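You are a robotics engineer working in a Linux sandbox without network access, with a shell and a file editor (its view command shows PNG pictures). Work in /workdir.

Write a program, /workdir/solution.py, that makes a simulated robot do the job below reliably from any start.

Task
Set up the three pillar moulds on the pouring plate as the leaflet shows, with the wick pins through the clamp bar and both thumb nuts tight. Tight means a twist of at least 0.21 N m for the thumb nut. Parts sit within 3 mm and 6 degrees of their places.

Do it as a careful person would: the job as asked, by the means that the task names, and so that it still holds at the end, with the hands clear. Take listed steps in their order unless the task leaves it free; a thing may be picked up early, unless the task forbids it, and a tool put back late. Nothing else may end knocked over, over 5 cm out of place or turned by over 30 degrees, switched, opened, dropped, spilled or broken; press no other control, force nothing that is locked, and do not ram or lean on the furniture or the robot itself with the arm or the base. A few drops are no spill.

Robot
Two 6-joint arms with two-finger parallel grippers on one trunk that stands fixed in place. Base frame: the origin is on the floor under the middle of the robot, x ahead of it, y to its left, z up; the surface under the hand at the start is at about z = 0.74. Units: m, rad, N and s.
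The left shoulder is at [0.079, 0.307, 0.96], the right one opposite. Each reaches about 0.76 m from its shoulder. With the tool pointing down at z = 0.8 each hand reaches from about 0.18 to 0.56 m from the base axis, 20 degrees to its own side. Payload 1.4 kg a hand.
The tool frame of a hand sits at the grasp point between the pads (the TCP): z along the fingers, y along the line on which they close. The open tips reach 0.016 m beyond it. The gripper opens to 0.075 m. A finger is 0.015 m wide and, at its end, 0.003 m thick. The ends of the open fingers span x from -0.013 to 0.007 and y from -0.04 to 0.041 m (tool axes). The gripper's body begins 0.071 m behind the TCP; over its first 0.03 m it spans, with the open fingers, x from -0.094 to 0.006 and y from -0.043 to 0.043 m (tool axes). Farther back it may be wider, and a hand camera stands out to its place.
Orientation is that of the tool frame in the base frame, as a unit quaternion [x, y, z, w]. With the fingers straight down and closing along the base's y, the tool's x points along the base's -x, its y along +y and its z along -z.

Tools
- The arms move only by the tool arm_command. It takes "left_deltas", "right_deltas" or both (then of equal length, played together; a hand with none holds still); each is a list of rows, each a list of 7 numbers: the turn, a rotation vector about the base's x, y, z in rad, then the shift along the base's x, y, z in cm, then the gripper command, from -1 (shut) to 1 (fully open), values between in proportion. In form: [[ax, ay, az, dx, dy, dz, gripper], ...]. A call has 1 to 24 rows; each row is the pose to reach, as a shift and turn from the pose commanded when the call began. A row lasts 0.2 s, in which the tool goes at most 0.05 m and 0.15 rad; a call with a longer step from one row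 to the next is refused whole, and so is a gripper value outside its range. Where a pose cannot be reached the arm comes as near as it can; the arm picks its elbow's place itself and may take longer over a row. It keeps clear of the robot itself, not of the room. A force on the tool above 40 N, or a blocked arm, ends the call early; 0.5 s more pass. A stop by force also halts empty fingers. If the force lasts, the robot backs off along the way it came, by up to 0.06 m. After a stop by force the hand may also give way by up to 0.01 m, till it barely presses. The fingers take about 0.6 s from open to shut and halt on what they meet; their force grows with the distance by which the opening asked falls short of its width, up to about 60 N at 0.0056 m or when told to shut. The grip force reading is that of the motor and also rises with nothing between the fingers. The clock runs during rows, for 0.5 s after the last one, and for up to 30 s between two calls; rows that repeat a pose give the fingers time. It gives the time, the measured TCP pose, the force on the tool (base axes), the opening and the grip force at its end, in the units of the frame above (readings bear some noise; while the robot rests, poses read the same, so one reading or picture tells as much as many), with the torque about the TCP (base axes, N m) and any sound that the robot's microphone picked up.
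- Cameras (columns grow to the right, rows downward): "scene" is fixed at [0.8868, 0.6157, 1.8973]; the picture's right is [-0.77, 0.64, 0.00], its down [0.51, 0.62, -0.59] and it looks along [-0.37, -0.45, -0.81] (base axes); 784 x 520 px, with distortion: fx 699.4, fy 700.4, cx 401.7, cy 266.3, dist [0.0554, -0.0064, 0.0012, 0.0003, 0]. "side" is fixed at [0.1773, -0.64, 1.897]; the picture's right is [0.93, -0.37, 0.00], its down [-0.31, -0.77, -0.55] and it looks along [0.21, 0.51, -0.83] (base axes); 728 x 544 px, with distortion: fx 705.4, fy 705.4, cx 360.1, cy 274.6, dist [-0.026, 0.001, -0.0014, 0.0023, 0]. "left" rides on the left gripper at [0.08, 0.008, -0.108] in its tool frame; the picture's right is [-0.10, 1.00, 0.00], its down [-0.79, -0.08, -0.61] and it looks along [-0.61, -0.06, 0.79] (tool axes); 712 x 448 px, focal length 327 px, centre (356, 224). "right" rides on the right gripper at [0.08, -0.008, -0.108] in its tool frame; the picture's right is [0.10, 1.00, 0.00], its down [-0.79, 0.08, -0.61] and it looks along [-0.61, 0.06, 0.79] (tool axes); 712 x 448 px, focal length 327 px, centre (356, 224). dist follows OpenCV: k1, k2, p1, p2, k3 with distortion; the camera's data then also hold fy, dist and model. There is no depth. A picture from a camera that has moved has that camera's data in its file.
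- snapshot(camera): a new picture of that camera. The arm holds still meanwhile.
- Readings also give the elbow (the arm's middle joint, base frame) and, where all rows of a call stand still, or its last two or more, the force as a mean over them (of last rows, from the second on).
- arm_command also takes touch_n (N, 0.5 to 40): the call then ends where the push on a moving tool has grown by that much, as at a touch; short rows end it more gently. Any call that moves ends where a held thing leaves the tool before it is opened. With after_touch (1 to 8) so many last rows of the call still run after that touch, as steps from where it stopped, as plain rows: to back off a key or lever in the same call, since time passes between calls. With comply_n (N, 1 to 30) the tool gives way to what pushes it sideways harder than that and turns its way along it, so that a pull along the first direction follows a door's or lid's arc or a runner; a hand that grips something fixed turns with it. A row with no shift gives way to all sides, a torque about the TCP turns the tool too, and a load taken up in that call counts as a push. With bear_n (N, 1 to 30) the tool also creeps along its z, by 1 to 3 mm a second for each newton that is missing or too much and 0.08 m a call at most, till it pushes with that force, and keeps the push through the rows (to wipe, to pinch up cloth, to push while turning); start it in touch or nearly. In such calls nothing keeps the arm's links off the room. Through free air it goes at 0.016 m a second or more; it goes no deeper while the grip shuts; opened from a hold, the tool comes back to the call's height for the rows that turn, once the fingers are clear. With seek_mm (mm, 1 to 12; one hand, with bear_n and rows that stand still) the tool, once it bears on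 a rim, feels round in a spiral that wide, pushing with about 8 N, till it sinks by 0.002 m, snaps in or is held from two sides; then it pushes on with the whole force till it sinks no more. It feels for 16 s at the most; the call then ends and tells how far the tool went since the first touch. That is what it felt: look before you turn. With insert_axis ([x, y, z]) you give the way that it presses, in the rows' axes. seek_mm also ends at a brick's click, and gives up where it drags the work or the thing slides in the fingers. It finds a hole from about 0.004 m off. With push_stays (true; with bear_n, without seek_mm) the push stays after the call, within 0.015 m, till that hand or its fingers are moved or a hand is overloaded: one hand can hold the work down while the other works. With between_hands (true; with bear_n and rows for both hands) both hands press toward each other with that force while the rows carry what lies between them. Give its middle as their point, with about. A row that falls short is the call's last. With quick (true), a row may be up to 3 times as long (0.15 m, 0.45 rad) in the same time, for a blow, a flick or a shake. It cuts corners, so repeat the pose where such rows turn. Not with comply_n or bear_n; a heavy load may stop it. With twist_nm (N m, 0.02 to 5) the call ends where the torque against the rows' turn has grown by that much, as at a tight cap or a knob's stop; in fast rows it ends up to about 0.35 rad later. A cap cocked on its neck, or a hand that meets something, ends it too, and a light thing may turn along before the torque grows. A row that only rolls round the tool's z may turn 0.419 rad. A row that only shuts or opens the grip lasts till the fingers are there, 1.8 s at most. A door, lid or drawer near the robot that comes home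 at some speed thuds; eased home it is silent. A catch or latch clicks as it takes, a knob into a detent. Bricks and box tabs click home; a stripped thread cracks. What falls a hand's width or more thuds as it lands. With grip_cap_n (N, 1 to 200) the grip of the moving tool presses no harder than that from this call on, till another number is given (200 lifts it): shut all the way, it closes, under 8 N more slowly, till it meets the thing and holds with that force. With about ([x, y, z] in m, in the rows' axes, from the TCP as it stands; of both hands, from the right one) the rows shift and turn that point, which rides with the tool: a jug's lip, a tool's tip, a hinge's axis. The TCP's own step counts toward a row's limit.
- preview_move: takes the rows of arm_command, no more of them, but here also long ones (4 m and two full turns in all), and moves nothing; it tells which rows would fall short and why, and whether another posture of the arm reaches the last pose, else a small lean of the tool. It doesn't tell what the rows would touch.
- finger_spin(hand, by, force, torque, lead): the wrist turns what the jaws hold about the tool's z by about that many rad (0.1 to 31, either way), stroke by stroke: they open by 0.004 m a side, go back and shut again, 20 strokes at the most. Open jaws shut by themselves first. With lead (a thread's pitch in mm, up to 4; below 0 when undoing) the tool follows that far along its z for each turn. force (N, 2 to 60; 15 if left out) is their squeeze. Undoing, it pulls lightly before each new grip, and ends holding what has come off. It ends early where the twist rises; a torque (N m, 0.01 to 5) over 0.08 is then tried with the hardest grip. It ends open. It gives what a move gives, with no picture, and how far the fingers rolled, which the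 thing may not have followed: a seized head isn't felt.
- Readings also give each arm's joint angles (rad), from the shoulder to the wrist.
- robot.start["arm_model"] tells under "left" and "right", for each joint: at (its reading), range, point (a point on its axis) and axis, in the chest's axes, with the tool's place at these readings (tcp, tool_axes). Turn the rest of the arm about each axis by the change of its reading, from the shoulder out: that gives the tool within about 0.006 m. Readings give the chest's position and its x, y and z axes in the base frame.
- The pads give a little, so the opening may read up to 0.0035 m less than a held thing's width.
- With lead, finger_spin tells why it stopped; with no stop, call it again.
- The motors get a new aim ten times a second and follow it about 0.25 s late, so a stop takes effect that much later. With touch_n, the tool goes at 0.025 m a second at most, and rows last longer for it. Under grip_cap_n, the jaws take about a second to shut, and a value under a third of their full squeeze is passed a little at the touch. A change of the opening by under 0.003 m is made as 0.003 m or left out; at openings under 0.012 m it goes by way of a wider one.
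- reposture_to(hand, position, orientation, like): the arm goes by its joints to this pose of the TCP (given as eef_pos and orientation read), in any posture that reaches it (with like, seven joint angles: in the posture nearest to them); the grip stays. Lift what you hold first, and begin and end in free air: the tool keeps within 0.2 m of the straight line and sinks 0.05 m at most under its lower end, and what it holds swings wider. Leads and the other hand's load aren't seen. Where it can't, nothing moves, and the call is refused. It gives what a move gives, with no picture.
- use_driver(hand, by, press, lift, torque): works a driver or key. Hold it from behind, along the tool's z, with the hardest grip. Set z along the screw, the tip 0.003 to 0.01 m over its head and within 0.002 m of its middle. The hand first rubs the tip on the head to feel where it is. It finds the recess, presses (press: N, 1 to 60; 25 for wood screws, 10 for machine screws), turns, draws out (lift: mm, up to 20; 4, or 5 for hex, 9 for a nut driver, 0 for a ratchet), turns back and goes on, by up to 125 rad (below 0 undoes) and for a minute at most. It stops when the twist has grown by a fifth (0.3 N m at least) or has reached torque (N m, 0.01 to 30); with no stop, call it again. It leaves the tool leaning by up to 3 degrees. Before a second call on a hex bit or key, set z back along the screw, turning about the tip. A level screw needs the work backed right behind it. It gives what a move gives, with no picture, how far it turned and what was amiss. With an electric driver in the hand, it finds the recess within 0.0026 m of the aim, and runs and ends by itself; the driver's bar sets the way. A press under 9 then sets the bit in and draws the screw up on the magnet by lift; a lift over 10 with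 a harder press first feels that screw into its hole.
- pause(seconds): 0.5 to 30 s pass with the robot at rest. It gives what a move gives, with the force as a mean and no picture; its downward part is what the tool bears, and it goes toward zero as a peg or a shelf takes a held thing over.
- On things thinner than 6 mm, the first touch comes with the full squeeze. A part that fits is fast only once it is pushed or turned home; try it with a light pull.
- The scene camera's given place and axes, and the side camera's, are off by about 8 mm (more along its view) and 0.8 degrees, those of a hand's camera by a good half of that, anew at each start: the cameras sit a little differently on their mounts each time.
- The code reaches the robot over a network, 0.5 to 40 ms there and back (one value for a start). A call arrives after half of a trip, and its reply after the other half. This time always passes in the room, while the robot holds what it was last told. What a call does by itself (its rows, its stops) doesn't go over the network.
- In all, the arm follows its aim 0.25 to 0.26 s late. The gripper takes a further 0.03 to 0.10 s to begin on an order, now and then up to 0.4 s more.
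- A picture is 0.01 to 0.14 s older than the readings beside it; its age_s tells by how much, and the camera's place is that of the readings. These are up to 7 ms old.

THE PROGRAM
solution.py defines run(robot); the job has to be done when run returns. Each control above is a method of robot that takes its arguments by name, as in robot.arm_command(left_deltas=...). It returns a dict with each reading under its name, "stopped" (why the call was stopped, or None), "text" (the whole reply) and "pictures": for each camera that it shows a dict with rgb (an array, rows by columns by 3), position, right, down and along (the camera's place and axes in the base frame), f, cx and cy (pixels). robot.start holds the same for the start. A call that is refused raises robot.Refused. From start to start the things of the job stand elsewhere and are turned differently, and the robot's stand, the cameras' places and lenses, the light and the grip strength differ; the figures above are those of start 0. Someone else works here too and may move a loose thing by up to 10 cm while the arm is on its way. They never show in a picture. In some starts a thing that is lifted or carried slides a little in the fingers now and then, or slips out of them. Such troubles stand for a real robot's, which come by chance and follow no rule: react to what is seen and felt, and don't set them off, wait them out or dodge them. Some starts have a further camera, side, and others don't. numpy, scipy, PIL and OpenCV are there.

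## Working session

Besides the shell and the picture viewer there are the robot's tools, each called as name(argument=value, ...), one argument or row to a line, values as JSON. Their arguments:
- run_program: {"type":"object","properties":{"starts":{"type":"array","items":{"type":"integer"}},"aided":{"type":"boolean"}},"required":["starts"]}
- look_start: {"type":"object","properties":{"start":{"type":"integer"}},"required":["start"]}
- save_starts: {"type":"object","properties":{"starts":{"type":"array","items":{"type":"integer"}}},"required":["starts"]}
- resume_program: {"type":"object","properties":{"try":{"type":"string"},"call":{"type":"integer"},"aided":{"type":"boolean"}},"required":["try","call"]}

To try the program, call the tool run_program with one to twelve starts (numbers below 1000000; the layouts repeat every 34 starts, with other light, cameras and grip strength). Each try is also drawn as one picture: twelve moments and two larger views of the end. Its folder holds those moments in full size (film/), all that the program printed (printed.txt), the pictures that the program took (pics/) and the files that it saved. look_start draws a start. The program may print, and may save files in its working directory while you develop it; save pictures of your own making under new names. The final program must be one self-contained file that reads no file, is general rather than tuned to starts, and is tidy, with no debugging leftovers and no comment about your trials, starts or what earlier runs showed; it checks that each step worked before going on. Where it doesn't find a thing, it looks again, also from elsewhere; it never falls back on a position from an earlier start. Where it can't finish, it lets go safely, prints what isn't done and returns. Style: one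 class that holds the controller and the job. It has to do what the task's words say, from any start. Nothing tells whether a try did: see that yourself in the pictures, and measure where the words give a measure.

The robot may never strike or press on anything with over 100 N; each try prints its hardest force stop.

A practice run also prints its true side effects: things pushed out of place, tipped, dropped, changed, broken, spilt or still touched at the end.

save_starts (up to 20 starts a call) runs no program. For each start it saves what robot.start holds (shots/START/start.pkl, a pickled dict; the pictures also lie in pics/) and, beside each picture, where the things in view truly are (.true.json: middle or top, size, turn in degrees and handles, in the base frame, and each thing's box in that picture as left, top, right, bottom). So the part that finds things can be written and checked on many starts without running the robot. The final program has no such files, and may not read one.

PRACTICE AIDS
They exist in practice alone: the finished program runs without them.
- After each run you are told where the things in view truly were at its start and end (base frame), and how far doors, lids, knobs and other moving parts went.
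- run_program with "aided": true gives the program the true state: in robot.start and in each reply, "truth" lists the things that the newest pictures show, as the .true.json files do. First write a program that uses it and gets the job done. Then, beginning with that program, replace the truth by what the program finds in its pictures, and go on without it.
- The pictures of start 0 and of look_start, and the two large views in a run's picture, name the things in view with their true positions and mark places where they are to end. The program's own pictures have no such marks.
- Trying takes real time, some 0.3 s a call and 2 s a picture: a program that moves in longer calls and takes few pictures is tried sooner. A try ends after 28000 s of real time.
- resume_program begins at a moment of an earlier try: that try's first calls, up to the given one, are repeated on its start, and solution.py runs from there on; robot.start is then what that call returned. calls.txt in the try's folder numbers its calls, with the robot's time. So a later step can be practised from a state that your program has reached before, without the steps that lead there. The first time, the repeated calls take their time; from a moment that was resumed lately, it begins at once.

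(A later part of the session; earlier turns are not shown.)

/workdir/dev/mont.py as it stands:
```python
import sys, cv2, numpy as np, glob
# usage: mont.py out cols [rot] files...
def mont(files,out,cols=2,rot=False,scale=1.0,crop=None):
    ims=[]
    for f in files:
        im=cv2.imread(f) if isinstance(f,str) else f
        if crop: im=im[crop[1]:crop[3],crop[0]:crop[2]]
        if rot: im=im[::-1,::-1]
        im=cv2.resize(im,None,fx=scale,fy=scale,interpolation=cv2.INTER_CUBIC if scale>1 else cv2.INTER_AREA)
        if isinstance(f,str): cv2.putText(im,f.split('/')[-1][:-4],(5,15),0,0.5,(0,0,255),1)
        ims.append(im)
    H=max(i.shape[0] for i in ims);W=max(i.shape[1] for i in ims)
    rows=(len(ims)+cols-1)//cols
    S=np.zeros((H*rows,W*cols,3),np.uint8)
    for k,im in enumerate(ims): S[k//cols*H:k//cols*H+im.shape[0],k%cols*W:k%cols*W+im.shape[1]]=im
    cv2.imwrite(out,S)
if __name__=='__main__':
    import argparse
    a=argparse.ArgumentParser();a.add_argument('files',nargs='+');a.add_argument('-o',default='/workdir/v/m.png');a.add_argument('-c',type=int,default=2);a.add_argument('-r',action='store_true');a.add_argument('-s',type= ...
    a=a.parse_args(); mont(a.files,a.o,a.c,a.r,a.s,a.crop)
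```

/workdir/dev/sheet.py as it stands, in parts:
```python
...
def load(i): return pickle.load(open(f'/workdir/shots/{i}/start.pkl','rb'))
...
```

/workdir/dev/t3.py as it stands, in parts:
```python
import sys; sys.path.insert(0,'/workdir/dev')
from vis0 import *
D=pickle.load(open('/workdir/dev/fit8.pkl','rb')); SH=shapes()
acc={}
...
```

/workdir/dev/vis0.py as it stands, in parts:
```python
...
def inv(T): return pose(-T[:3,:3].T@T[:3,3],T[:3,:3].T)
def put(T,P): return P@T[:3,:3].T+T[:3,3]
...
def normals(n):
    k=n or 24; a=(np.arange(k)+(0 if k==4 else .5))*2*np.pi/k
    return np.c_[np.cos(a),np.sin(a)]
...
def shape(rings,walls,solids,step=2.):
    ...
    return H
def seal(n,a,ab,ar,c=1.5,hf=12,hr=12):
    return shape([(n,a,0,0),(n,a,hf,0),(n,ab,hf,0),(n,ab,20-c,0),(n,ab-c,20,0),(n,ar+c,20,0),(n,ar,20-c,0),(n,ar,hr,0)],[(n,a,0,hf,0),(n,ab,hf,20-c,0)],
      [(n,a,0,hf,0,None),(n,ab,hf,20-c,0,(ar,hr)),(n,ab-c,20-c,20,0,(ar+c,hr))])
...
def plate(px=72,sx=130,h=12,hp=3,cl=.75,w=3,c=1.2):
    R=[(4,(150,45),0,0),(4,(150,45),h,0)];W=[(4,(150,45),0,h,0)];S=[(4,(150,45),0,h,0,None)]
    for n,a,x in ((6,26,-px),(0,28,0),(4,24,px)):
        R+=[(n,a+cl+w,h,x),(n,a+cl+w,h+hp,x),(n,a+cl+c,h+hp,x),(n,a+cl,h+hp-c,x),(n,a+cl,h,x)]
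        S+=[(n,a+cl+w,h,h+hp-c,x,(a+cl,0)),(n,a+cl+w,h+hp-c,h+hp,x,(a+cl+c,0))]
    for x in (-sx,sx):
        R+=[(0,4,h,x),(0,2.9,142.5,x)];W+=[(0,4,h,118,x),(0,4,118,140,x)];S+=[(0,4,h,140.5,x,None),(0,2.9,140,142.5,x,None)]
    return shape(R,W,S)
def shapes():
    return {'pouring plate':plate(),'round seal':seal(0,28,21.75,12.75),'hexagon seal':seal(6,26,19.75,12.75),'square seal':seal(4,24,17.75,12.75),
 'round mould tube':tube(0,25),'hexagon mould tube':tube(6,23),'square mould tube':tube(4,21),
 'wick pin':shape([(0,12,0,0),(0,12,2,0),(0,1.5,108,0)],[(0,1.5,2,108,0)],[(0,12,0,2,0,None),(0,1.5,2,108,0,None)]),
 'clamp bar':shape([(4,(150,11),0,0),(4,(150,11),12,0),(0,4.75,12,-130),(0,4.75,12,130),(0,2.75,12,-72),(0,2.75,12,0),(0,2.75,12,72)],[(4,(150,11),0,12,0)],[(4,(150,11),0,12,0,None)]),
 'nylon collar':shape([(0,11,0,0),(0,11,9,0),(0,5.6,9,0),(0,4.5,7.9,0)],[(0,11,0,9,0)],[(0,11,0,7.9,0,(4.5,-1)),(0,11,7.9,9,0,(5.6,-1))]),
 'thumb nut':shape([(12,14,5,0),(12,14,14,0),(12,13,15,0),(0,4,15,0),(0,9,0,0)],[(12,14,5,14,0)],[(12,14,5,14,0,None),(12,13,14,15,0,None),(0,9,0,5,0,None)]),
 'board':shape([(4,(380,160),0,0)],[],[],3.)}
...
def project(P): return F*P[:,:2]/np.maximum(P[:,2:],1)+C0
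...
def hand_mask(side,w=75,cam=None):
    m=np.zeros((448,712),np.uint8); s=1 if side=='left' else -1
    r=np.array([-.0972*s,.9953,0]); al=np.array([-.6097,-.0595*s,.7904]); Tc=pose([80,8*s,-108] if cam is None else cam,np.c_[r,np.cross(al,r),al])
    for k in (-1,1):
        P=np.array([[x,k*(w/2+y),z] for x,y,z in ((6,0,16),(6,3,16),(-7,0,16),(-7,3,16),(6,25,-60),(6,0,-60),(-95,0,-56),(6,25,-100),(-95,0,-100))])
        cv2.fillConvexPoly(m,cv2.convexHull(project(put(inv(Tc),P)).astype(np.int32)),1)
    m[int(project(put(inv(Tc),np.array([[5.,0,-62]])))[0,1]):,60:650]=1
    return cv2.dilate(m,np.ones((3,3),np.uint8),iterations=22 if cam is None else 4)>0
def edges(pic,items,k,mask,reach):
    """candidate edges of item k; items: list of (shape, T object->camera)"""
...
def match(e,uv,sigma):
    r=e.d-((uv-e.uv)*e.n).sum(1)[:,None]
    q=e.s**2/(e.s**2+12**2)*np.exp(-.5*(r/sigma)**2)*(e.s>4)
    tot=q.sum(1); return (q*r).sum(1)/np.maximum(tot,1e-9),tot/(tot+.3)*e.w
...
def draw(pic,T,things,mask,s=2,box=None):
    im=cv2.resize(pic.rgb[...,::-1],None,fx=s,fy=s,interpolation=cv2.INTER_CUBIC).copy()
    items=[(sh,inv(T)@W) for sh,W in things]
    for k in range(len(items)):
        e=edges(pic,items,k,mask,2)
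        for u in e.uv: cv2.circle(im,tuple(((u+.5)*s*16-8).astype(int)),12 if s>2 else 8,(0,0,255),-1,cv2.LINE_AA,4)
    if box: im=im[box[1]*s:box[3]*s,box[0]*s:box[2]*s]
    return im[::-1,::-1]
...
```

View /workdir/v/m.png

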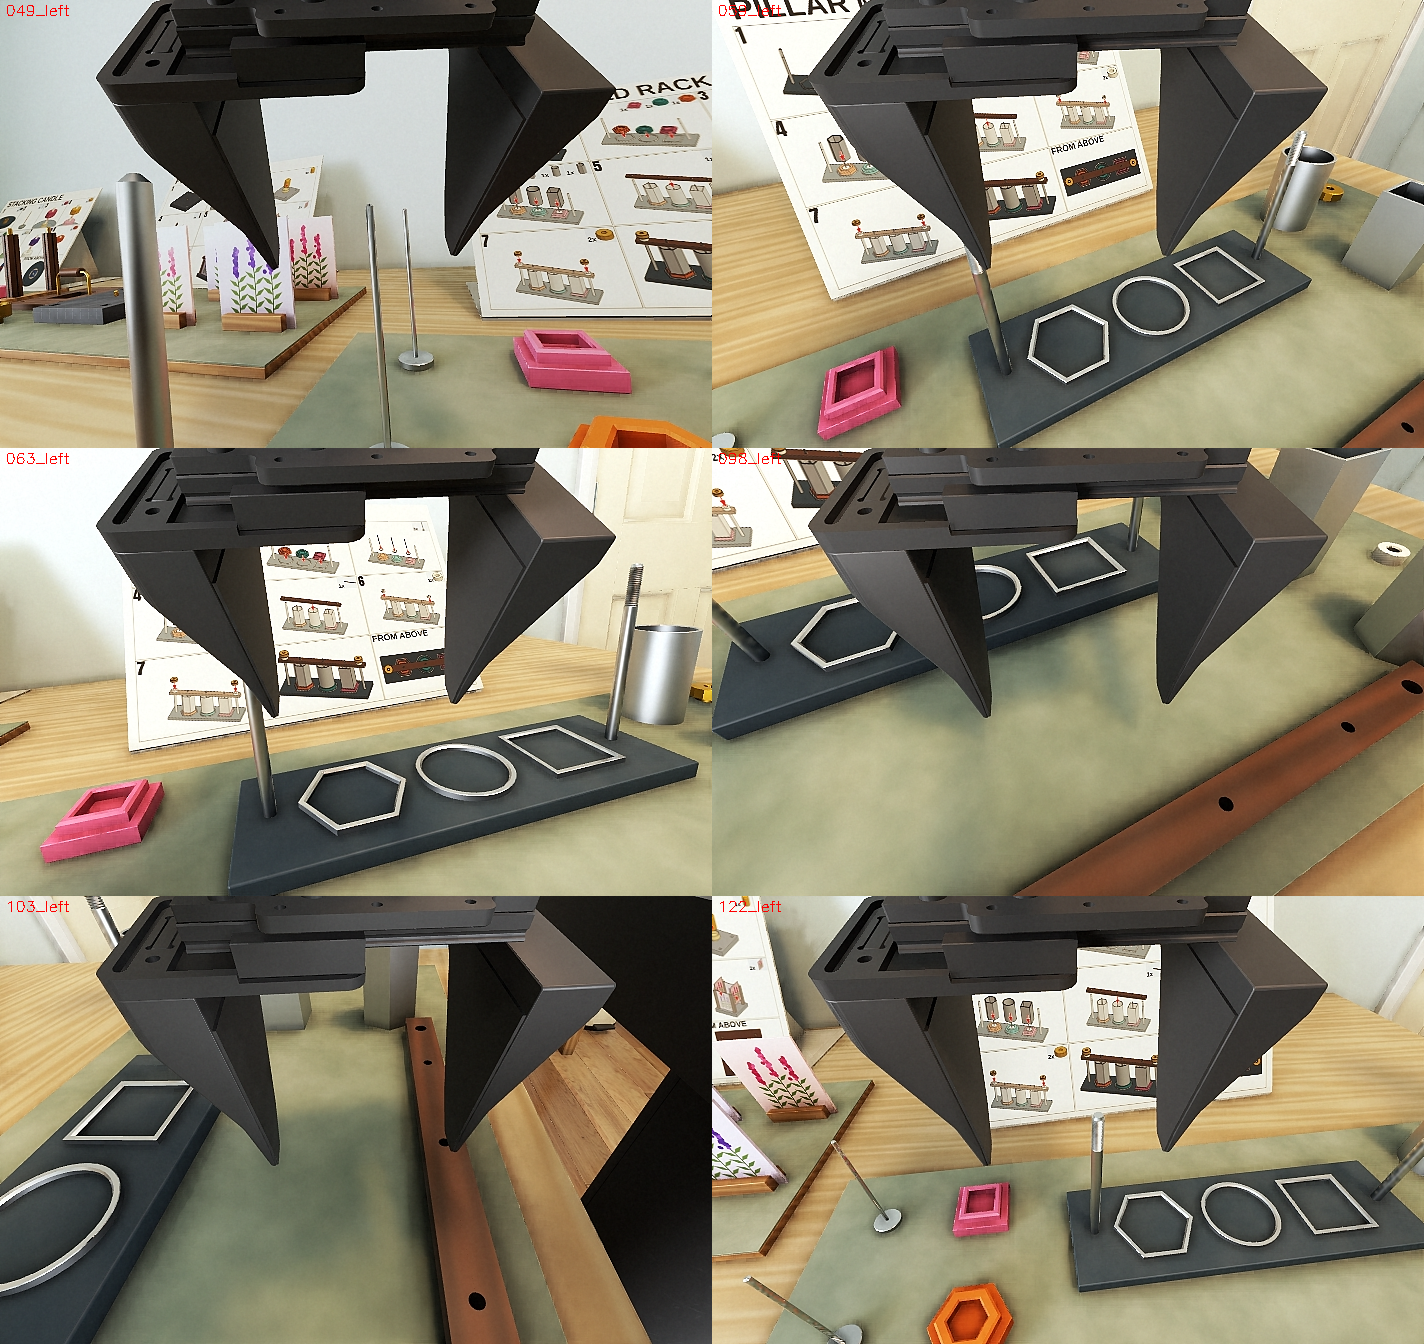

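```bash
cd /workdir; cat > dev/t4.py <<'E'
import sys; sys.path.insert(0,'/workdir/dev')
from vis0 import *
import vis0
D=pickle.load(open('/workdir/dev/fit8.pkl','rb')); SH=shapes()
def score(name,sh,maxd=260,groups=None):
    tot=0;n=0
    for d in D:
        m=hand_mask(d['h']); items=[(sh if nm==name else SH[nm],inv(d['T'])@W) for nm,W in d['W']]
        for k,(nm,W) in enumerate(d['W']):
            if nm!=name or np.linalg.norm(items[k][1][:3,3])>maxd: continue
            e=edges(d['pic'],items,k,m,2)
            if not len(e.E): continue
            r,w=match(e,e.uv,.6); i=np.ones(len(w),bool) if groups is None else np.isin(e.G,groups)
            tot+=w[i].sum(); n+=e.w[i].sum()
    return tot/max(n,1)
print('px',[(px,round(score('pouring plate',plate(px=px,cl=.45),groups=range(2,17)),3)) for px in (68,69,70,71,72,73,74,75,76)])
def bar(px,r): return shape([(4,(150,11),0,0),(4,(150,11),12,0),(0,4.55,12,-130),(0,4.55,12,130),(0,r,12,-px),(0,r,12,0),(0,r,12,px)],[(4,(150,11),0,12,0)],[(4,(150,11),0,12,0,None)],1)
print('bar',[(px,round(score('clamp bar',bar(px,2.75),300,groups=[4,6]),3)) for px in (68,69,70,71,72,73,74,75,76)])
print('bar r',[(r,round(score('clamp bar',bar(70,r),300,groups=[5]),3)) for r in (2,2.25,2.5,2.75,3,3.25,3.5)])
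def pin(t): return shape([(0,12,0,0),(0,12,t,0),(0,1.5,108,0)],[(0,1.5,t,108,0)],[(0,12,0,t,0,None),(0,1.5,t,108,0,None)])
print('pin',[(t,round(score('wick pin',pin(t),220,groups=[1]),3)) for t in (2,2.5,3,3.5,4,4.5,5)])
E
python3 dev/t4.py
```

```text
px [(68, np.float64(0.428)), (69, np.float64(0.444)), (70, np.float64(0.465)), (71, np.float64(0.485)), (72, np.float64(0.519)), (73, np.float64(0.533)), (74, np.float64(0.549)), (75, np.float64(0.567)), (76, np.float64(0.581))]
bar [(68, np.float64(0.003)), (69, np.float64(0.007)), (70, np.float64(0.036)), (71, np.float64(0.077)), (72, np.float64(0.128)), (73, np.float64(0.201)), (74, np.float64(0.217)), (75, np.float64(0.18)), (76, np.float64(0.226))]
bar r [(2, np.float64(0.0)), (2.25, np.float64(0.0)), (2.5, np.float64(0.0)), (2.75, np.float64(0.0)), (3, np.float64(0.0)), (3.25, np.float64(0.0)), (3.5, np.float64(0.0))]
pin [(2, np.float64(0.335)), (2.5, np.float64(0.381)), (3, np.float64(0.443)), (3.5, np.float64(0.518)), (4, np.float64(0.61)), (4.5, np.float64(0.702)), (5, np.float64(0.68))]
```

```bash
cd /workdir; cat > dev/t5.py <<'E'
exec(open('/workdir/dev/t4.py').read().split("print('px'")[0])
print('px',[(px,round(float(score('pouring plate',plate(px=px,cl=.45),groups=range(2,17))),3)) for px in (75,76,77,78,79,80,81,82)])
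def bar(px,r): return shape([(4,(150,11),0,0),(4,(150,11),12,0),(0,4.55,12,-130),(0,4.55,12,130),(0,r,12,-px),(0,r,12,0),(0,r,12,px)],[(4,(150,11),0,12,0)],[(4,(150,11),0,12,0,None)],1)
print('bar',[(px,round(float(score('clamp bar',bar(px,2.75),300,groups=[4,6])),3)) for px in (75,76,77,78,79,80,81,82)])
for d in D:
    if d['k'] in (11,12,13): 
        cv2.imwrite('v/d%d.png'%d['k'],draw(d['pic'],d['T'],[(SH[n],T) for n,T in d['W']],hand_mask(d['h']),2))
E
python3 dev/t5.py
```

```text
px [(75, 0.567), (76, 0.581), (77, 0.576), (78, 0.554), (79, 0.532), (80, 0.512), (81, 0.506), (82, 0.48)]
bar [(75, 0.18), (76, 0.226), (77, 0.371), (78, 0.723), (79, 0.618), (80, 0.341), (81, 0.157), (82, 0.159)]
```

View /workdir/v/d12.png

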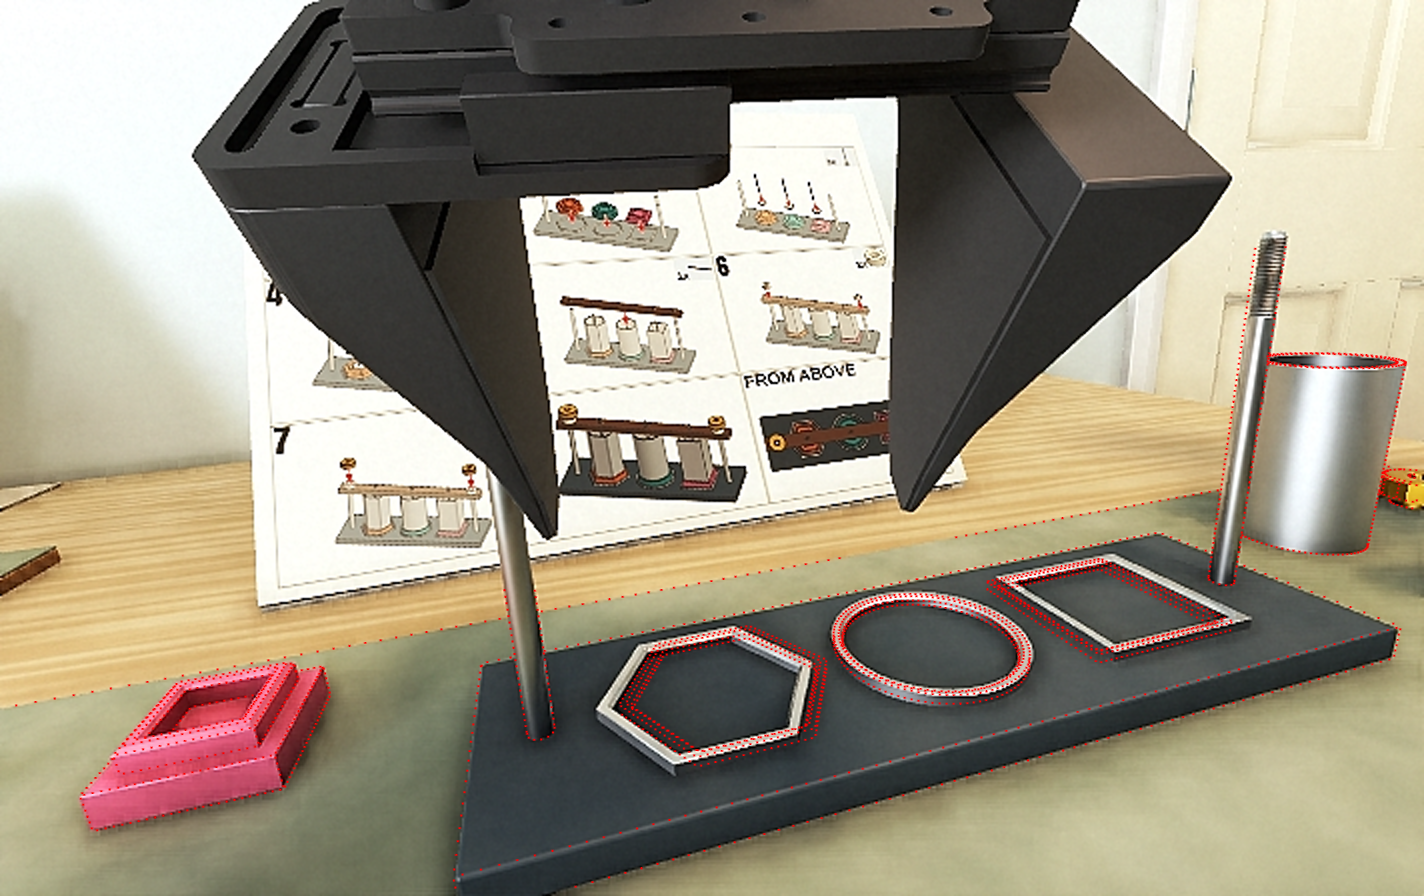

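```bash
cd /workdir; python3 - <<'E'
import re
s=open('dev/vis0.py').read()
a=s.index('def seal('); b=s.index("F=327.3")
s=s[:a]+'''def seal(n,a,c=1.5,hf=12,hr=12,ar=12.45,cr=1.2):
    ab=a-5.9
    return shape([(n,a,.5,0),(n,a,hf,0),(n,ab,hf,0),(n,ab,20-c,0),(n,ab-c,20,0),(n,ar+cr,20,0),(n,ar,20-cr,0),(n,ar,hr,0)],[(n,a,0,hf,0),(n,ab,hf,20-c,0)],
      [(n,a,.5,hf,0,None),(n,ab,hf,20-c,0,(ar,hr)),(n,ab-c,20-c,20,0,(ar+cr,hr))])
def tube(n,a,t=2.5):
    return shape([(n,a,0,0),(n,a,85,0),(n,a-t,85,0)],[(n,a,0,85,0)],[(n,a,0,85,0,(a-t,-1))])
def plate(px=78,sx=130,h=12,hp=4,cl=.45,w=3,c=1.2):
    R=[(4,(150,45),0,0),(4,(150,45),h,0)];W=[(4,(150,45),0,h,0)];S=[(4,(150,45),0,h,0,None)]
    for n,a,x in ((6,26,-px),(0,28,0),(4,24,px)):
        R+=[(n,a+cl+w,h,x),(n,a+cl+w,h+hp,x),(n,a+cl+c,h+hp,x),(n,a+cl,h+hp-c,x),(n,a+cl,h,x)]
        S+=[(n,a+cl+w,h,h+hp-c,x,(a+cl,0)),(n,a+cl+w,h+hp-c,h+hp,x,(a+cl+c,0))]
    for x in (-sx,sx):
        R+=[(0,4,h,x),(0,2.9,142.5,x)];W+=[(0,4,h,118,x),(0,4,118,140,x)];S+=[(0,4,h,140.5,x,None),(0,2.9,140,142.5,x,None)]
    return shape(R,W,S)
def shapes():
    return {'pouring plate':plate(),'round seal':seal(0,28),'hexagon seal':seal(6,26),'square seal':seal(4,24),
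 'round mould tube':tube(0,25),'hexagon mould tube':tube(6,23),'square mould tube':tube(4,21),
 'wick pin':shape([(0,12,0,0),(0,12,4.7,0),(0,1.5,107,0)],[(0,1.5,4.7,107,0)],[(0,12,0,4.7,0,None),(0,1.5,4.7,107,0,None)]),
 'clamp bar':shape([(4,(150,11),0,0),(4,(150,11),12,0),(0,4.55,12,-130),(0,4.55,12,130),(0,2.75,12,-78),(0,2.75,12,0),(0,2.75,12,78)],[(4,(150,11),0,12,0)],[(4,(150,11),0,12,0,None)]),
 'nylon collar':shape([(0,11,0,0),(0,11,9,0),(0,5.5,9,0),(0,4.4,7.9,0)],[(0,11,0,9,0)],[(0,11,0,7.9,0,(4.4,-1)),(0,11,7.9,9,0,(5.5,-1))]),
 'thumb nut':shape([(12,14.4,4,0),(12,14.4,14,0),(12,13.6,15,0),(0,4.3,15,0),(0,9.3,0,0)],[(12,14.4,4,14,0)],[(12,14.4,4,14,0,None),(12,13.6,14,15,0,None),(0,9.3,0,4,0,None)]),
 'board':shape([(4,(380,160),0,0)],[],[],3.)}
'''+s[b:]
s=s.replace("(0 if k==4 else .5)","(0 if k in(4,12) else .5)")
open('dev/vis0.py','w').write(s)
E
python3 dev/t3.py >/dev/null; python3 dev/t3.py | cut -c1-150
```

```text
mean score 0.6811230601719844
board                (4, (380, 160), 0, 0)              da,dz,dx [-0.01 -0.16  0.01]  +- [0.04 0.04 0.04]  N 2544 in 0.66 str 27
round seal           (0, 28, 0.5, 0)                    da,dz,dx [-0.06  0.28 -0.02]  +- [0.07 0.21 0.06]  N 113 in 0.73 str 52
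round seal           (0, 28, 12, 0)                     da,dz,dx [-0.   -0.44 -0.01]  +- [0.03 0.07 0.04]  N 282 in 0.72 str 58
round seal           (0, 22.1, 12, 0)                   da,dz,dx [0.01 0.04 0.03]  +- [0.07 0.15 0.06]  N 116 in 0.70 str 48
round seal           (0, 22.1, 18.5, 0)                 da,dz,dx [ 0.03 -0.11  0.01]  +- [0.03 0.06 0.05]  N 243 in 0.69 str 59
round seal           (0, 20.6, 20, 0)                   da,dz,dx [-0.11  0.03  0.05]  +- [0.04 0.07 0.05]  N 227 in 0.69 str 49
round seal           (0, 13.649999999999999, 20, 0)     da,dz,dx [-0.01  0.05  0.03]  +- [0.04 0.08 0.06]  N 154 in 0.70 str 59
round seal           (0, 12.45, 18.8, 0)                da,dz,dx [-0.02 -0.04  0.02]  +- [0.04 0.08 0.06]  N 145 in 0.73 str 104
round seal           (0, 12.45, 12, 0)                  da,dz,dx [0.06 0.17 0.05]  +- [0.11 0.19 0.09]  N 82 in 0.64 str 26
round seal           ('wall', 0, 28, 0, 12, 0)          da,dz,dx [-0.04  0.   -0.06]  +- [0.08 0.58 0.1 ]  N 42 in 0.72 str 44
round seal           ('wall', 0, 22.1, 12, 18.5, 0)     da,dz,dx [-0.05  0.    0.01]  +- [0.11 0.58 0.13]  N 21 in 0.70 str 57
hexagon seal         (6, 26, 0.5, 0)                    da,dz,dx [0.1  0.43 0.01]  +- [0.07 0.11 0.07]  N 187 in 0.70 str 43
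hexagon seal         (6, 26, 12, 0)                     da,dz,dx [ 0.06 -0.5   0.01]  +- [0.03 0.05 0.04]  N 398 in 0.71 str 60
hexagon seal         (6, 20.1, 12, 0)                   da,dz,dx [ 0.08 -0.01  0.  ]  +- [0.07 0.11 0.06]  N 170 in 0.63 str 39
hexagon seal         (6, 20.1, 18.5, 0)                 da,dz,dx [ 0.1  -0.08  0.01]  +- [0.03 0.05 0.04]  N 347 in 0.67 str 55
hexagon seal         (6, 18.6, 20, 0)                   da,dz,dx [-0.07 -0.05  0.02]  +- [0.03 0.04 0.05]  N 350 in 0.66 str 40
hexagon seal         (6, 13.649999999999999, 20, 0)     da,dz,dx [ 0.03 -0.01  0.02]  +- [0.03 0.05 0.04]  N 257 in 0.68 str 55
hexagon seal         (6, 12.45, 18.8, 0)                da,dz,dx [-0.02 -0.02 -0.01]  +- [0.03 0.05 0.04]  N 256 in 0.72 str 92
hexagon seal         ('wall', 6, 26, 0, 12, 0)          da,dz,dx [ 0.06 -0.    0.01]  +- [0.06 0.58 0.05]  N 112 in 0.72 str 52
hexagon seal         ('wall', 6, 20.1, 12, 18.5, 0)     da,dz,dx [ 0.04 -0.    0.01]  +- [0.08 0.58 0.06]  N 66 in 0.67 str 49
wick pin             (0, 12, 0, 0)                      da,dz,dx [-0.24  0.33 -0.1 ]  +- [0.06 0.12 0.07]  N 186 in 0.56 str 28
wick pin             (0, 12, 4.7, 0)                    da,dz,dx [-0.01 -0.21 -0.11]  +- [0.03 0.05 0.04]  N 351 in 0.72 str 124
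wick pin             ('wall', 0, 1.5, 4.7, 107, 0)      da,dz,dx [0.03 0.   0.  ]  +- [0.01 0.58 0.01]  N 1315 in 0.68 str 77
clamp bar            (4, (150, 11), 0, 0)               da,dz,dx [0.03 0.01 0.07]  +- [0.14 0.23 0.2 ]  N 93 in 0.75 str 68
clamp bar            (4, (150, 11), 12, 0)              da,dz,dx [ 0.05 -0.02  0.11]  +- [0.06 0.09 0.19]  N 164 in 0.76 str 56
clamp bar            (0, 4.55, 12, -130)                da,dz,dx [ 0.01 -0.    0.11]  +- [0.1  0.19 0.2 ]  N 42 in 0.76 str 95
clamp bar            (0, 2.75, 12, -78)                 da,dz,dx [ 0.08 -0.01  0.11]  +- [0.12 0.21 0.28]  N 36 in 0.76 str 92
clamp bar            ('wall', 4, (150, 11), 0, 12, 0)   da,dz,dx [-0.03 -0.    0.05]  +- [0.4  0.58 0.41]  N 36 in 0.62 str 51
wick pin             (0, 1.5, 107, 0)                   da,dz,dx [-0.09  0.    0.06]  +- [0.07 0.03 0.09]  N 112 in 0.53 str 67
pouring plate        (4, (150, 45), 0, 0)               da,dz,dx [-0.39  0.01  0.44]  +- [0.1  0.13 0.12]  N 357 in 0.60 str 71
pouring plate        (4, (150, 45), 12, 0)              da,dz,dx [-0.25 -0.78 -0.1 ]  +- [0.03 0.04 0.08]  N 722 in 0.58 str 48
pouring plate        (6, 29.45, 12, -78)                da,dz,dx [ 0.32  0.74 -0.15]  +- [0.09 0.11 0.08]  N 230 in 0.42 str 29
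pouring plate        (6, 29.45, 16, -78)                da,dz,dx [-0.12 -0.11  0.13]  +- [0.05 0.05 0.07]  N 449 in 0.43 str 30
pouring plate        (6, 27.65, 16, -78)                da,dz,dx [-0.08 -0.28  0.17]  +- [0.04 0.05 0.06]  N 402 in 0.52 str 79
pouring plate        (6, 26.45, 14.8, -78)              da,dz,dx [-0.01  0.2   0.09]  +- [0.04 0.05 0.05]  N 397 in 0.56 str 100
pouring plate        (6, 26.45, 12, -78)                da,dz,dx [ 0.12 -0.02 -0.07]  +- [0.07 0.1  0.07]  N 205 in 0.53 str 177
pouring plate        (0, 31.45, 12, 0)                  da,dz,dx [ 0.41  1.27 -0.11]  +- [0.07 0.12 0.06]  N 229 in 0.48 str 42
pouring plate        (0, 31.45, 16, 0)                  da,dz,dx [ 0.26 -0.63 -0.06]  +- [0.03 0.04 0.04]  N 460 in 0.59 str 160
pouring plate        (0, 29.65, 16, 0)                  da,dz,dx [0.43 0.37 0.05]  +- [0.04 0.04 0.06]  N 438 in 0.54 str 170
pouring plate        (0, 28.45, 14.8, 0)                da,dz,dx [-0.23 -0.83 -0.32]  +- [0.03 0.05 0.04]  N 403 in 0.61 str 145
pouring plate        ('wall', 4, (150, 45), 0, 12, 0)   da,dz,dx [-0.94 -0.   -0.03]  +- [0.1  0.58 0.11]  N 76 in 0.57 str 43
hexagon seal         (6, 12.45, 12, 0)                  da,dz,dx [0.1  0.03 0.06]  +- [0.1  0.13 0.08]  N 101 in 0.68 str 32
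square seal          (4, 24, 0.5, 0)                    da,dz,dx [-0.06  0.26 -0.06]  +- [0.11 0.11 0.11]  N 190 in 0.74 str 63
square seal          (4, 24, 12, 0)                     da,dz,dx [-0.03 -0.06 -0.07]  +- [0.03 0.05 0.05]  N 409 in 0.68 str 60
square seal          (4, 18.1, 12, 0)                   da,dz,dx [ 0.11  0.13 -0.03]  +- [0.12 0.12 0.11]  N 189 in 0.62 str 31
square seal          (4, 18.1, 18.5, 0)                 da,dz,dx [ 0.05 -0.12  0.02]  +- [0.04 0.05 0.05]  N 315 in 0.71 str 62
square seal          (4, 16.6, 20, 0)                   da,dz,dx [-0.02  0.05  0.07]  +- [0.04 0.05 0.05]  N 320 in 0.68 str 35
square seal          (4, 13.649999999999999, 20, 0)     da,dz,dx [ 0.01 -0.01  0.04]  +- [0.05 0.06 0.06]  N 267 in 0.66 str 59
square seal          (4, 12.45, 18.8, 0)                da,dz,dx [-0.02  0.03  0.  ]  +- [0.05 0.06 0.06]  N 218 in 0.73 str 110
square seal          ('wall', 4, 24, 0, 12, 0)          da,dz,dx [ 0.04  0.   -0.02]  +- [0.07 0.58 0.06]  N 82 in 0.69 str 37
square seal          ('wall', 4, 18.1, 12, 18.5, 0)     da,dz,dx [ 0.07  0.   -0.02]  +- [0.1  0.58 0.08]  N 47 in 0.64 str 33
pouring plate        (0, 4, 12, -130)                   da,dz,dx [-0.17  0.13  0.28]  +- [0.13 0.21 0.2 ]  N 34 in 0.55 str 21
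pouring plate        ('wall', 0, 4, 12, 118, -130)      da,dz,dx [-0.04 -0.   -0.03]  +- [0.02 0.58 0.03]  N 314 in 0.65 str 45
square seal          (4, 12.45, 12, 0)                  da,dz,dx [0.08 0.02 0.11]  +- [0.11 0.15 0.1 ]  N 76 in 0.72 str 44
pouring plate        ('wall', 0, 4, 118, 140, -130)     da,dz,dx [-0.06  0.    0.01]  +- [0.03 0.58 0.03]  N 73 in 0.68 str 49
clamp bar            (0, 2.75, 12, 78)                  da,dz,dx [ 0.13 -0.02 -0.03]  +- [0.24 0.46 0.44]  N 7 in 0.76 str 100
pouring plate        (0, 28.45, 12, 0)                  da,dz,dx [ 0.19 -0.7   0.02]  +- [0.07 0.1  0.06]  N 217 in 0.59 str 77
pouring plate        (4, 27.45, 12, 78)                 da,dz,dx [-0.18  0.78 -0.15]  +- [0.13 0.16 0.1 ]  N 217 in 0.54 str 161
pouring plate        (4, 27.45, 16, 78)                 da,dz,dx [-0.55 -0.22  0.12]  +- [0.05 0.06 0.08]  N 333 in 0.53 str 163
pouring plate        (4, 25.65, 16, 78)                 da,dz,dx [ 0.78  0.05 -0.47]  +- [0.05 0.06 0.08]  N 300 in 0.62 str 163
pouring plate        (4, 24.45, 14.8, 78)               da,dz,dx [ 0.37 -0.72 -0.46]  +- [0.05 0.07 0.09]  N 285 in 0.61 str 167
pouring plate        (4, 24.45, 12, 78)                 da,dz,dx [ 0.54  0.57 -0.33]  +- [0.15 0.16 0.2 ]  N 93 in 0.57 str 118
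pouring plate        (0, 4, 12, 130)                    da,dz,dx [-0.4  0.1 -0.3]  +- [0.25 0.28 0.31]  N 26 in 0.42 str 15
pouring plate        ('wall', 0, 4, 12, 118, 130)       da,dz,dx [-0.08 -0.    0.05]  +- [0.03 0.58 0.04]  N 363 in 0.61 str 67
pouring plate        ('wall', 0, 4, 118, 140, 130)      da,dz,dx [-0.06  0.   -0.21]  +- [0.1  0.58 0.15]  N 34 in 0.67 str 86
round mould tube     (0, 25, 85, 0)                     da,dz,dx [0.06 0.09 0.01]  +- [0.03 0.04 0.04]  N 195 in 0.66 str 67
round mould tube     (0, 22.5, 85, 0)                   da,dz,dx [-0.09 -0.1   0.04]  +- [0.03 0.04 0.04]  N 195 in 0.66 str 183
round mould tube     ('wall', 0, 25, 0, 85, 0)          da,dz,dx [-0.01  0.    0.02]  +- [0.04 0.58 0.04]  N 134 in 0.69 str 51
square mould tube    (4, 21, 85, 0)                     da,dz,dx [0.01 0.1  0.  ]  +- [0.03 0.03 0.04]  N 481 in 0.67 str 88
square mould tube    (4, 18.5, 85, 0)                   da,dz,dx [-0.05 -0.34 -0.  ]  +- [0.03 0.03 0.04]  N 441 in 0.68 str 175
square mould tube    ('wall', 4, 21, 0, 85, 0)          da,dz,dx [ 0.02 -0.   -0.01]  +- [0.02 0.58 0.02]  N 676 in 0.66 str 29
square mould tube    (4, 21, 0, 0)                      da,dz,dx [-0.07 -0.01  0.05]  +- [0.14 0.16 0.11]  N 169 in 0.65 str 25
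hexagon mould tube   (6, 23, 0, 0)                      da,dz,dx [0.1  0.1  0.01]  +- [0.16 0.36 0.24]  N 26 in 0.57 str 31
hexagon mould tube   ('wall', 6, 23, 0, 85, 0)          da,dz,dx [ 0.03  0.   -0.03]  +- [0.03 0.58 0.04]  N 253 in 0.64 str 38
pouring plate        (0, 2.9, 142.5, -130)              da,dz,dx [ 0.05 -0.03  0.03]  +- [0.07 0.05 0.09]  N 43 in 0.69 str 78
hexagon mould tube   (6, 23, 85, 0)                     da,dz,dx [-0.03  0.16 -0.04]  +- [0.02 0.05 0.04]  N 268 in 0.64 str 85
hexagon mould tube   (6, 20.5, 85, 0)                   da,dz,dx [-0.03 -0.22 -0.  ]  +- [0.03 0.05 0.03]  N 238 in 0.63 str 150
nylon collar         (0, 11, 0, 0)                      da,dz,dx [0.01 0.2  0.07]  +- [0.07 0.16 0.08]  N 121 in 0.58 str 21
nylon collar         (0, 11, 9, 0)                      da,dz,dx [ 0.04 -0.09  0.06]  +- [0.04 0.06 0.05]  N 237 in 0.75 str 138
nylon collar         (0, 5.5, 9, 0)                     da,dz,dx [-0.06  0.29  0.05]  +- [0.06 0.1  0.09]  N 115 in 0.61 str 57
nylon collar         (0, 4.4, 7.9, 0)                   da,dz,dx [0.03 0.27 0.05]  +- [0.06 0.11 0.09]  N 91 in 0.75 str 176
nylon collar         ('wall', 0, 11, 0, 9, 0)           da,dz,dx [0.01 0.   0.04]  +- [0.08 0.58 0.09]  N 52 in 0.68 str 113
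thumb nut            (12, 14.4, 14, 0)                  da,dz,dx [0.12 0.05 0.04]  +- [0.05 0.08 0.06]  N 230 in 0.70 str 72
thumb nut            (12, 13.6, 15, 0)                  da,dz,dx [-0.04  0.23  0.02]  +- [0.05 0.08 0.06]  N 233 in 0.67 str 53
thumb nut            ('wall', 12, 14.4, 4, 14, 0)       da,dz,dx [0.15 0.   0.06]  +- [0.06 0.58 0.05]  N 256 in 0.52 str 20
thumb nut            (12, 14.4, 4, 0)                   da,dz,dx [ 0.11  0.02 -0.07]  +- [0.09 0.15 0.09]  N 126 in 0.67 str 22
thumb nut            (0, 4.3, 15, 0)                    da,dz,dx [ 0.06 -0.08  0.04]  +- [0.07 0.11 0.1 ]  N 100 in 0.73 str 132
thumb nut            (0, 9.3, 0, 0)                     da,dz,dx [0.14 0.02 0.01]  +- [0.42 0.32 0.39]  N 28 in 0.58 str 30
round mould tube     (0, 25, 0, 0)                      da,dz,dx [-0.03  0.07 -0.1 ]  +- [0.16 0.24 0.18]  N 55 in 0.71 str 59
pouring plate        (0, 2.9, 142.5, 130)               da,dz,dx [0.1  0.43 0.07]  +- [0.19 0.21 0.35]  N 17 in 0.63 str 46
```

```bash
cd /workdir; cat > dev/t6.py <<'E'
import sys; sys.path.insert(0,'/workdir/dev')
from vis0 import *
from mont import mont
D=pickle.load(open('/workdir/dev/fit8.pkl','rb')); SH=shapes()
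out=[]
for d in D:
    if d['k'] in (12,18):
        T=inv(d['T'])@d['W'][0][1]
        for x in (-78,0,78):
            u=project(put(T,np.array([[x,0,14.]])))[0].astype(int)
            if not(70<u[0]<640 and 50<u[1]<400): continue
            box=(u[0]-70,u[1]-45,u[0]+70,u[1]+45)
            out.append(cv2.resize(d['pic'].rgb[box[1]:box[3],box[0]:box[2],::-1],None,fx=5,fy=5,interpolation=cv2.INTER_CUBIC)[::-1,::-1])
            out.append(draw(d['pic'],d['T'],[(SH[n],T) for n,T in d['W']],hand_mask(d['h']),5,box))
mont(out[:6],'v/m.png',2)
E
python3 dev/t6.py
```

```text
(no output)
```

View /workdir/v/m.png

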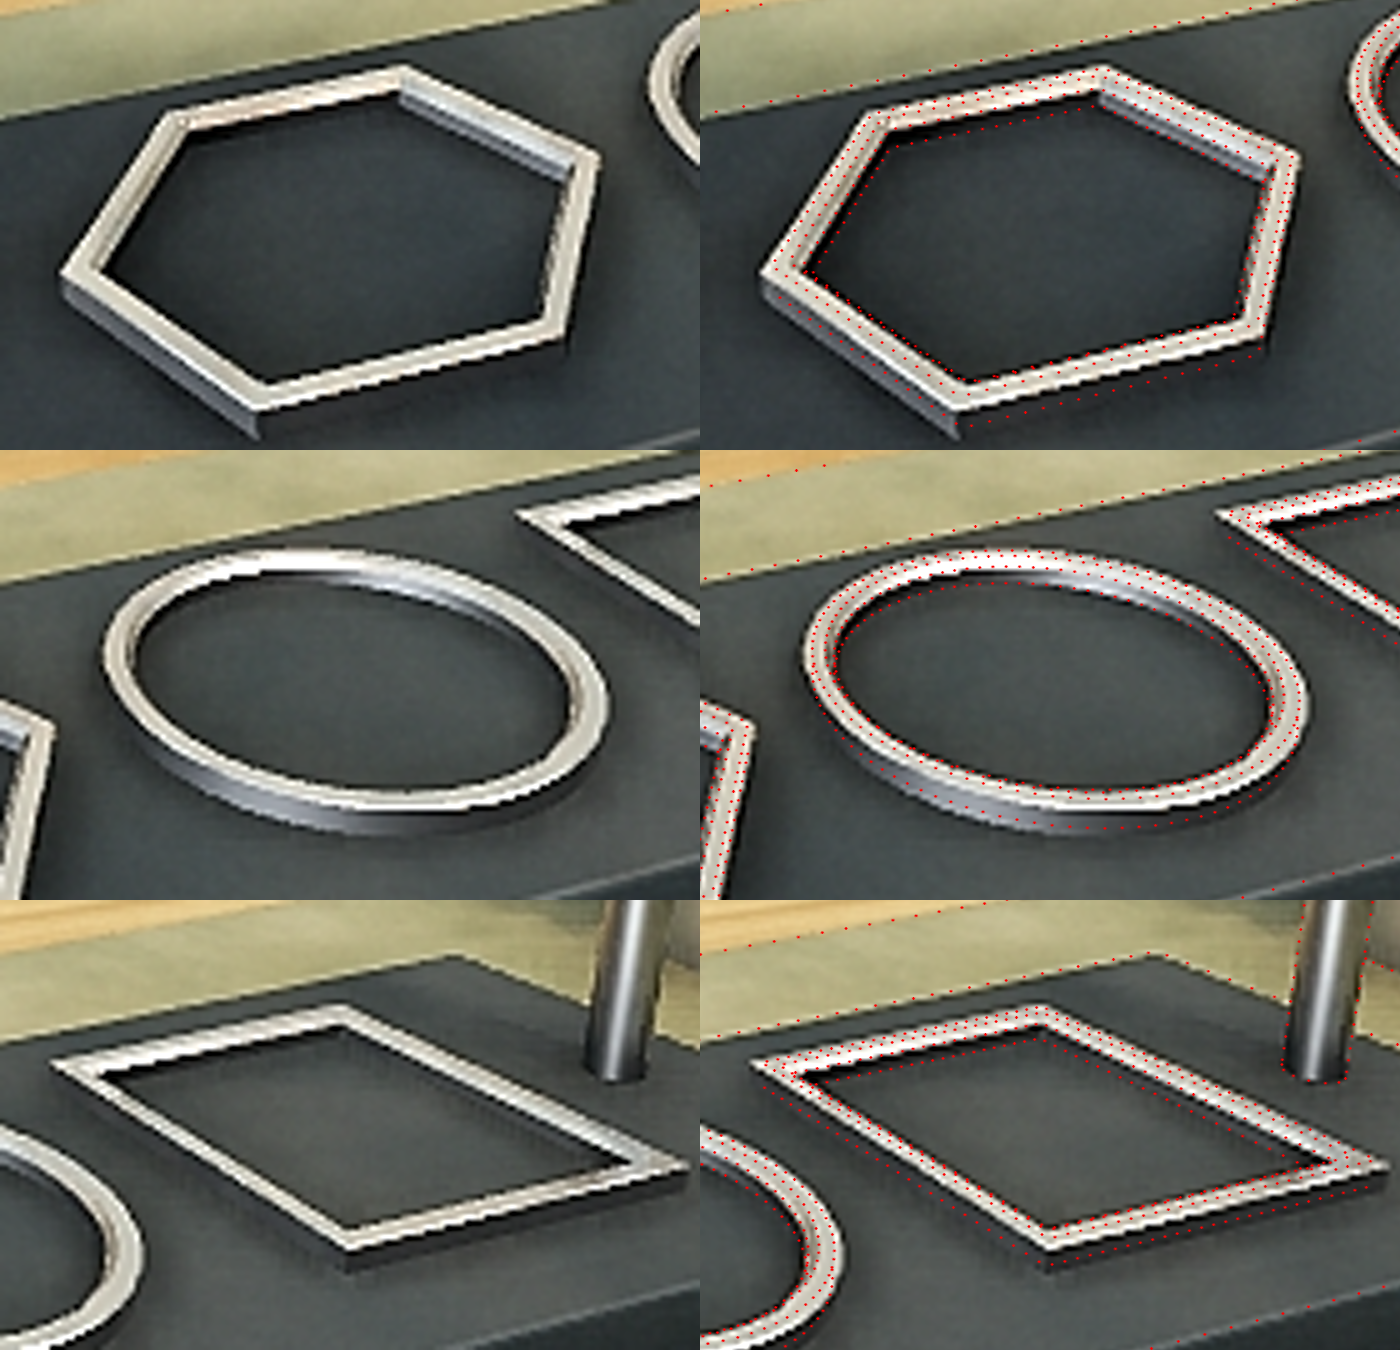

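```bash
cd /workdir; sed -i 's/hp=4,cl=.45,w=3,c=1.2/hp=5,cl=.45,w=3,c=1.4/; s/4\.7/4.5/g' dev/vis0.py; python3 dev/t3.py >/dev/null; python3 dev/t3.py | grep -e plate -e mean -e pin| cut -c1-150; python3 dev/t6.py
```

```text
mean score 0.6860988556882093
wick pin             (0, 12, 0, 0)                      da,dz,dx [-0.24  0.22 -0.13]  +- [0.06 0.12 0.07]  N 185 in 0.56 str 29
wick pin             (0, 12, 4.5, 0)                    da,dz,dx [-0.01 -0.09 -0.09]  +- [0.03 0.05 0.04]  N 350 in 0.72 str 125
wick pin             ('wall', 0, 1.5, 4.5, 107, 0)      da,dz,dx [ 0.03 -0.   -0.01]  +- [0.01 0.58 0.01]  N 1314 in 0.68 str 77
wick pin             (0, 1.5, 107, 0)                   da,dz,dx [-0.02 -0.07 -0.07]  +- [0.07 0.04 0.09]  N 113 in 0.50 str 78
pouring plate        (4, (150, 45), 0, 0)               da,dz,dx [-0.39  0.53 -0.15]  +- [0.07 0.11 0.1 ]  N 354 in 0.63 str 72
pouring plate        (4, (150, 45), 12, 0)              da,dz,dx [-0.45 -0.37 -0.16]  +- [0.03 0.03 0.07]  N 722 in 0.62 str 48
pouring plate        (6, 29.45, 12, -78)                da,dz,dx [ 0.64 -0.11 -0.36]  +- [0.09 0.12 0.09]  N 228 in 0.49 str 29
pouring plate        (6, 29.45, 17, -78)                da,dz,dx [-0.36  0.05  0.57]  +- [0.04 0.05 0.06]  N 452 in 0.52 str 135
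pouring plate        (6, 27.849999999999998, 17, -78)   da,dz,dx [-0.03 -0.41 -0.02]  +- [0.04 0.05 0.06]  N 425 in 0.55 str 66
pouring plate        (6, 26.45, 15.6, -78)              da,dz,dx [ 0.02 -0.06 -0.05]  +- [0.04 0.05 0.05]  N 396 in 0.54 str 171
pouring plate        (6, 26.45, 12, -78)                da,dz,dx [-0.02  0.6  -0.06]  +- [0.09 0.11 0.09]  N 197 in 0.57 str 42
pouring plate        (0, 31.45, 17, 0)                  da,dz,dx [ 0.22 -0.6  -0.16]  +- [0.03 0.04 0.05]  N 461 in 0.55 str 97
pouring plate        (0, 29.849999999999998, 17, 0)     da,dz,dx [0.21 0.   0.22]  +- [0.04 0.05 0.06]  N 440 in 0.51 str 155
pouring plate        (0, 28.45, 15.6, 0)                da,dz,dx [ 0.01 -0.57 -0.32]  +- [0.03 0.05 0.05]  N 403 in 0.56 str 121
pouring plate        ('wall', 4, (150, 45), 0, 12, 0)   da,dz,dx [-0.88 -0.    0.  ]  +- [0.09 0.58 0.1 ]  N 78 in 0.64 str 56
pouring plate        (0, 31.45, 12, 0)                  da,dz,dx [-0.15 -0.26  0.25]  +- [0.07 0.12 0.06]  N 218 in 0.47 str 58
pouring plate        (0, 4, 12, -130)                   da,dz,dx [-0.22  0.16  0.22]  +- [0.14 0.2  0.19]  N 34 in 0.60 str 28
pouring plate        ('wall', 0, 4, 12, 118, -130)      da,dz,dx [-0.04 -0.   -0.04]  +- [0.02 0.58 0.03]  N 315 in 0.69 str 49
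pouring plate        ('wall', 0, 4, 118, 140, -130)     da,dz,dx [-0.04 -0.    0.01]  +- [0.03 0.58 0.03]  N 74 in 0.67 str 48
pouring plate        (0, 28.45, 12, 0)                  da,dz,dx [ 0.03  0.4  -0.29]  +- [0.08 0.1  0.06]  N 210 in 0.61 str 65
pouring plate        (4, 27.45, 12, 78)                 da,dz,dx [-0.5  -0.02  0.7 ]  +- [0.12 0.17 0.1 ]  N 217 in 0.46 str 79
pouring plate        (4, 27.45, 17, 78)                 da,dz,dx [-0.81 -0.05 -0.19]  +- [0.05 0.06 0.08]  N 334 in 0.60 str 175
pouring plate        (4, 25.849999999999998, 17, 78)    da,dz,dx [ 0.38 -0.16  0.4 ]  +- [0.05 0.06 0.08]  N 303 in 0.63 str 161
pouring plate        (4, 24.45, 15.6, 78)               da,dz,dx [-0.01 -0.92 -0.23]  +- [0.05 0.06 0.08]  N 284 in 0.65 str 176
pouring plate        (4, 24.45, 12, 78)                 da,dz,dx [ 0.78 -0.42 -0.33]  +- [0.17 0.17 0.21]  N 88 in 0.56 str 16
pouring plate        (0, 4, 12, 130)                    da,dz,dx [-0.16  0.23 -0.33]  +- [0.26 0.28 0.31]  N 26 in 0.54 str 27
pouring plate        ('wall', 0, 4, 12, 118, 130)       da,dz,dx [-0.07  0.    0.01]  +- [0.03 0.58 0.04]  N 366 in 0.69 str 69
pouring plate        ('wall', 0, 4, 118, 140, 130)      da,dz,dx [-0.04  0.   -0.21]  +- [0.1  0.58 0.15]  N 36 in 0.64 str 97
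pouring plate        (0, 2.9, 142.5, -130)              da,dz,dx [0.07 0.01 0.02]  +- [0.07 0.05 0.09]  N 43 in 0.69 str 70
pouring plate        (0, 2.9, 142.5, 130)               da,dz,dx [ 0.11  0.53 -0.07]  +- [0.19 0.2  0.35]  N 17 in 0.63 str 65
```

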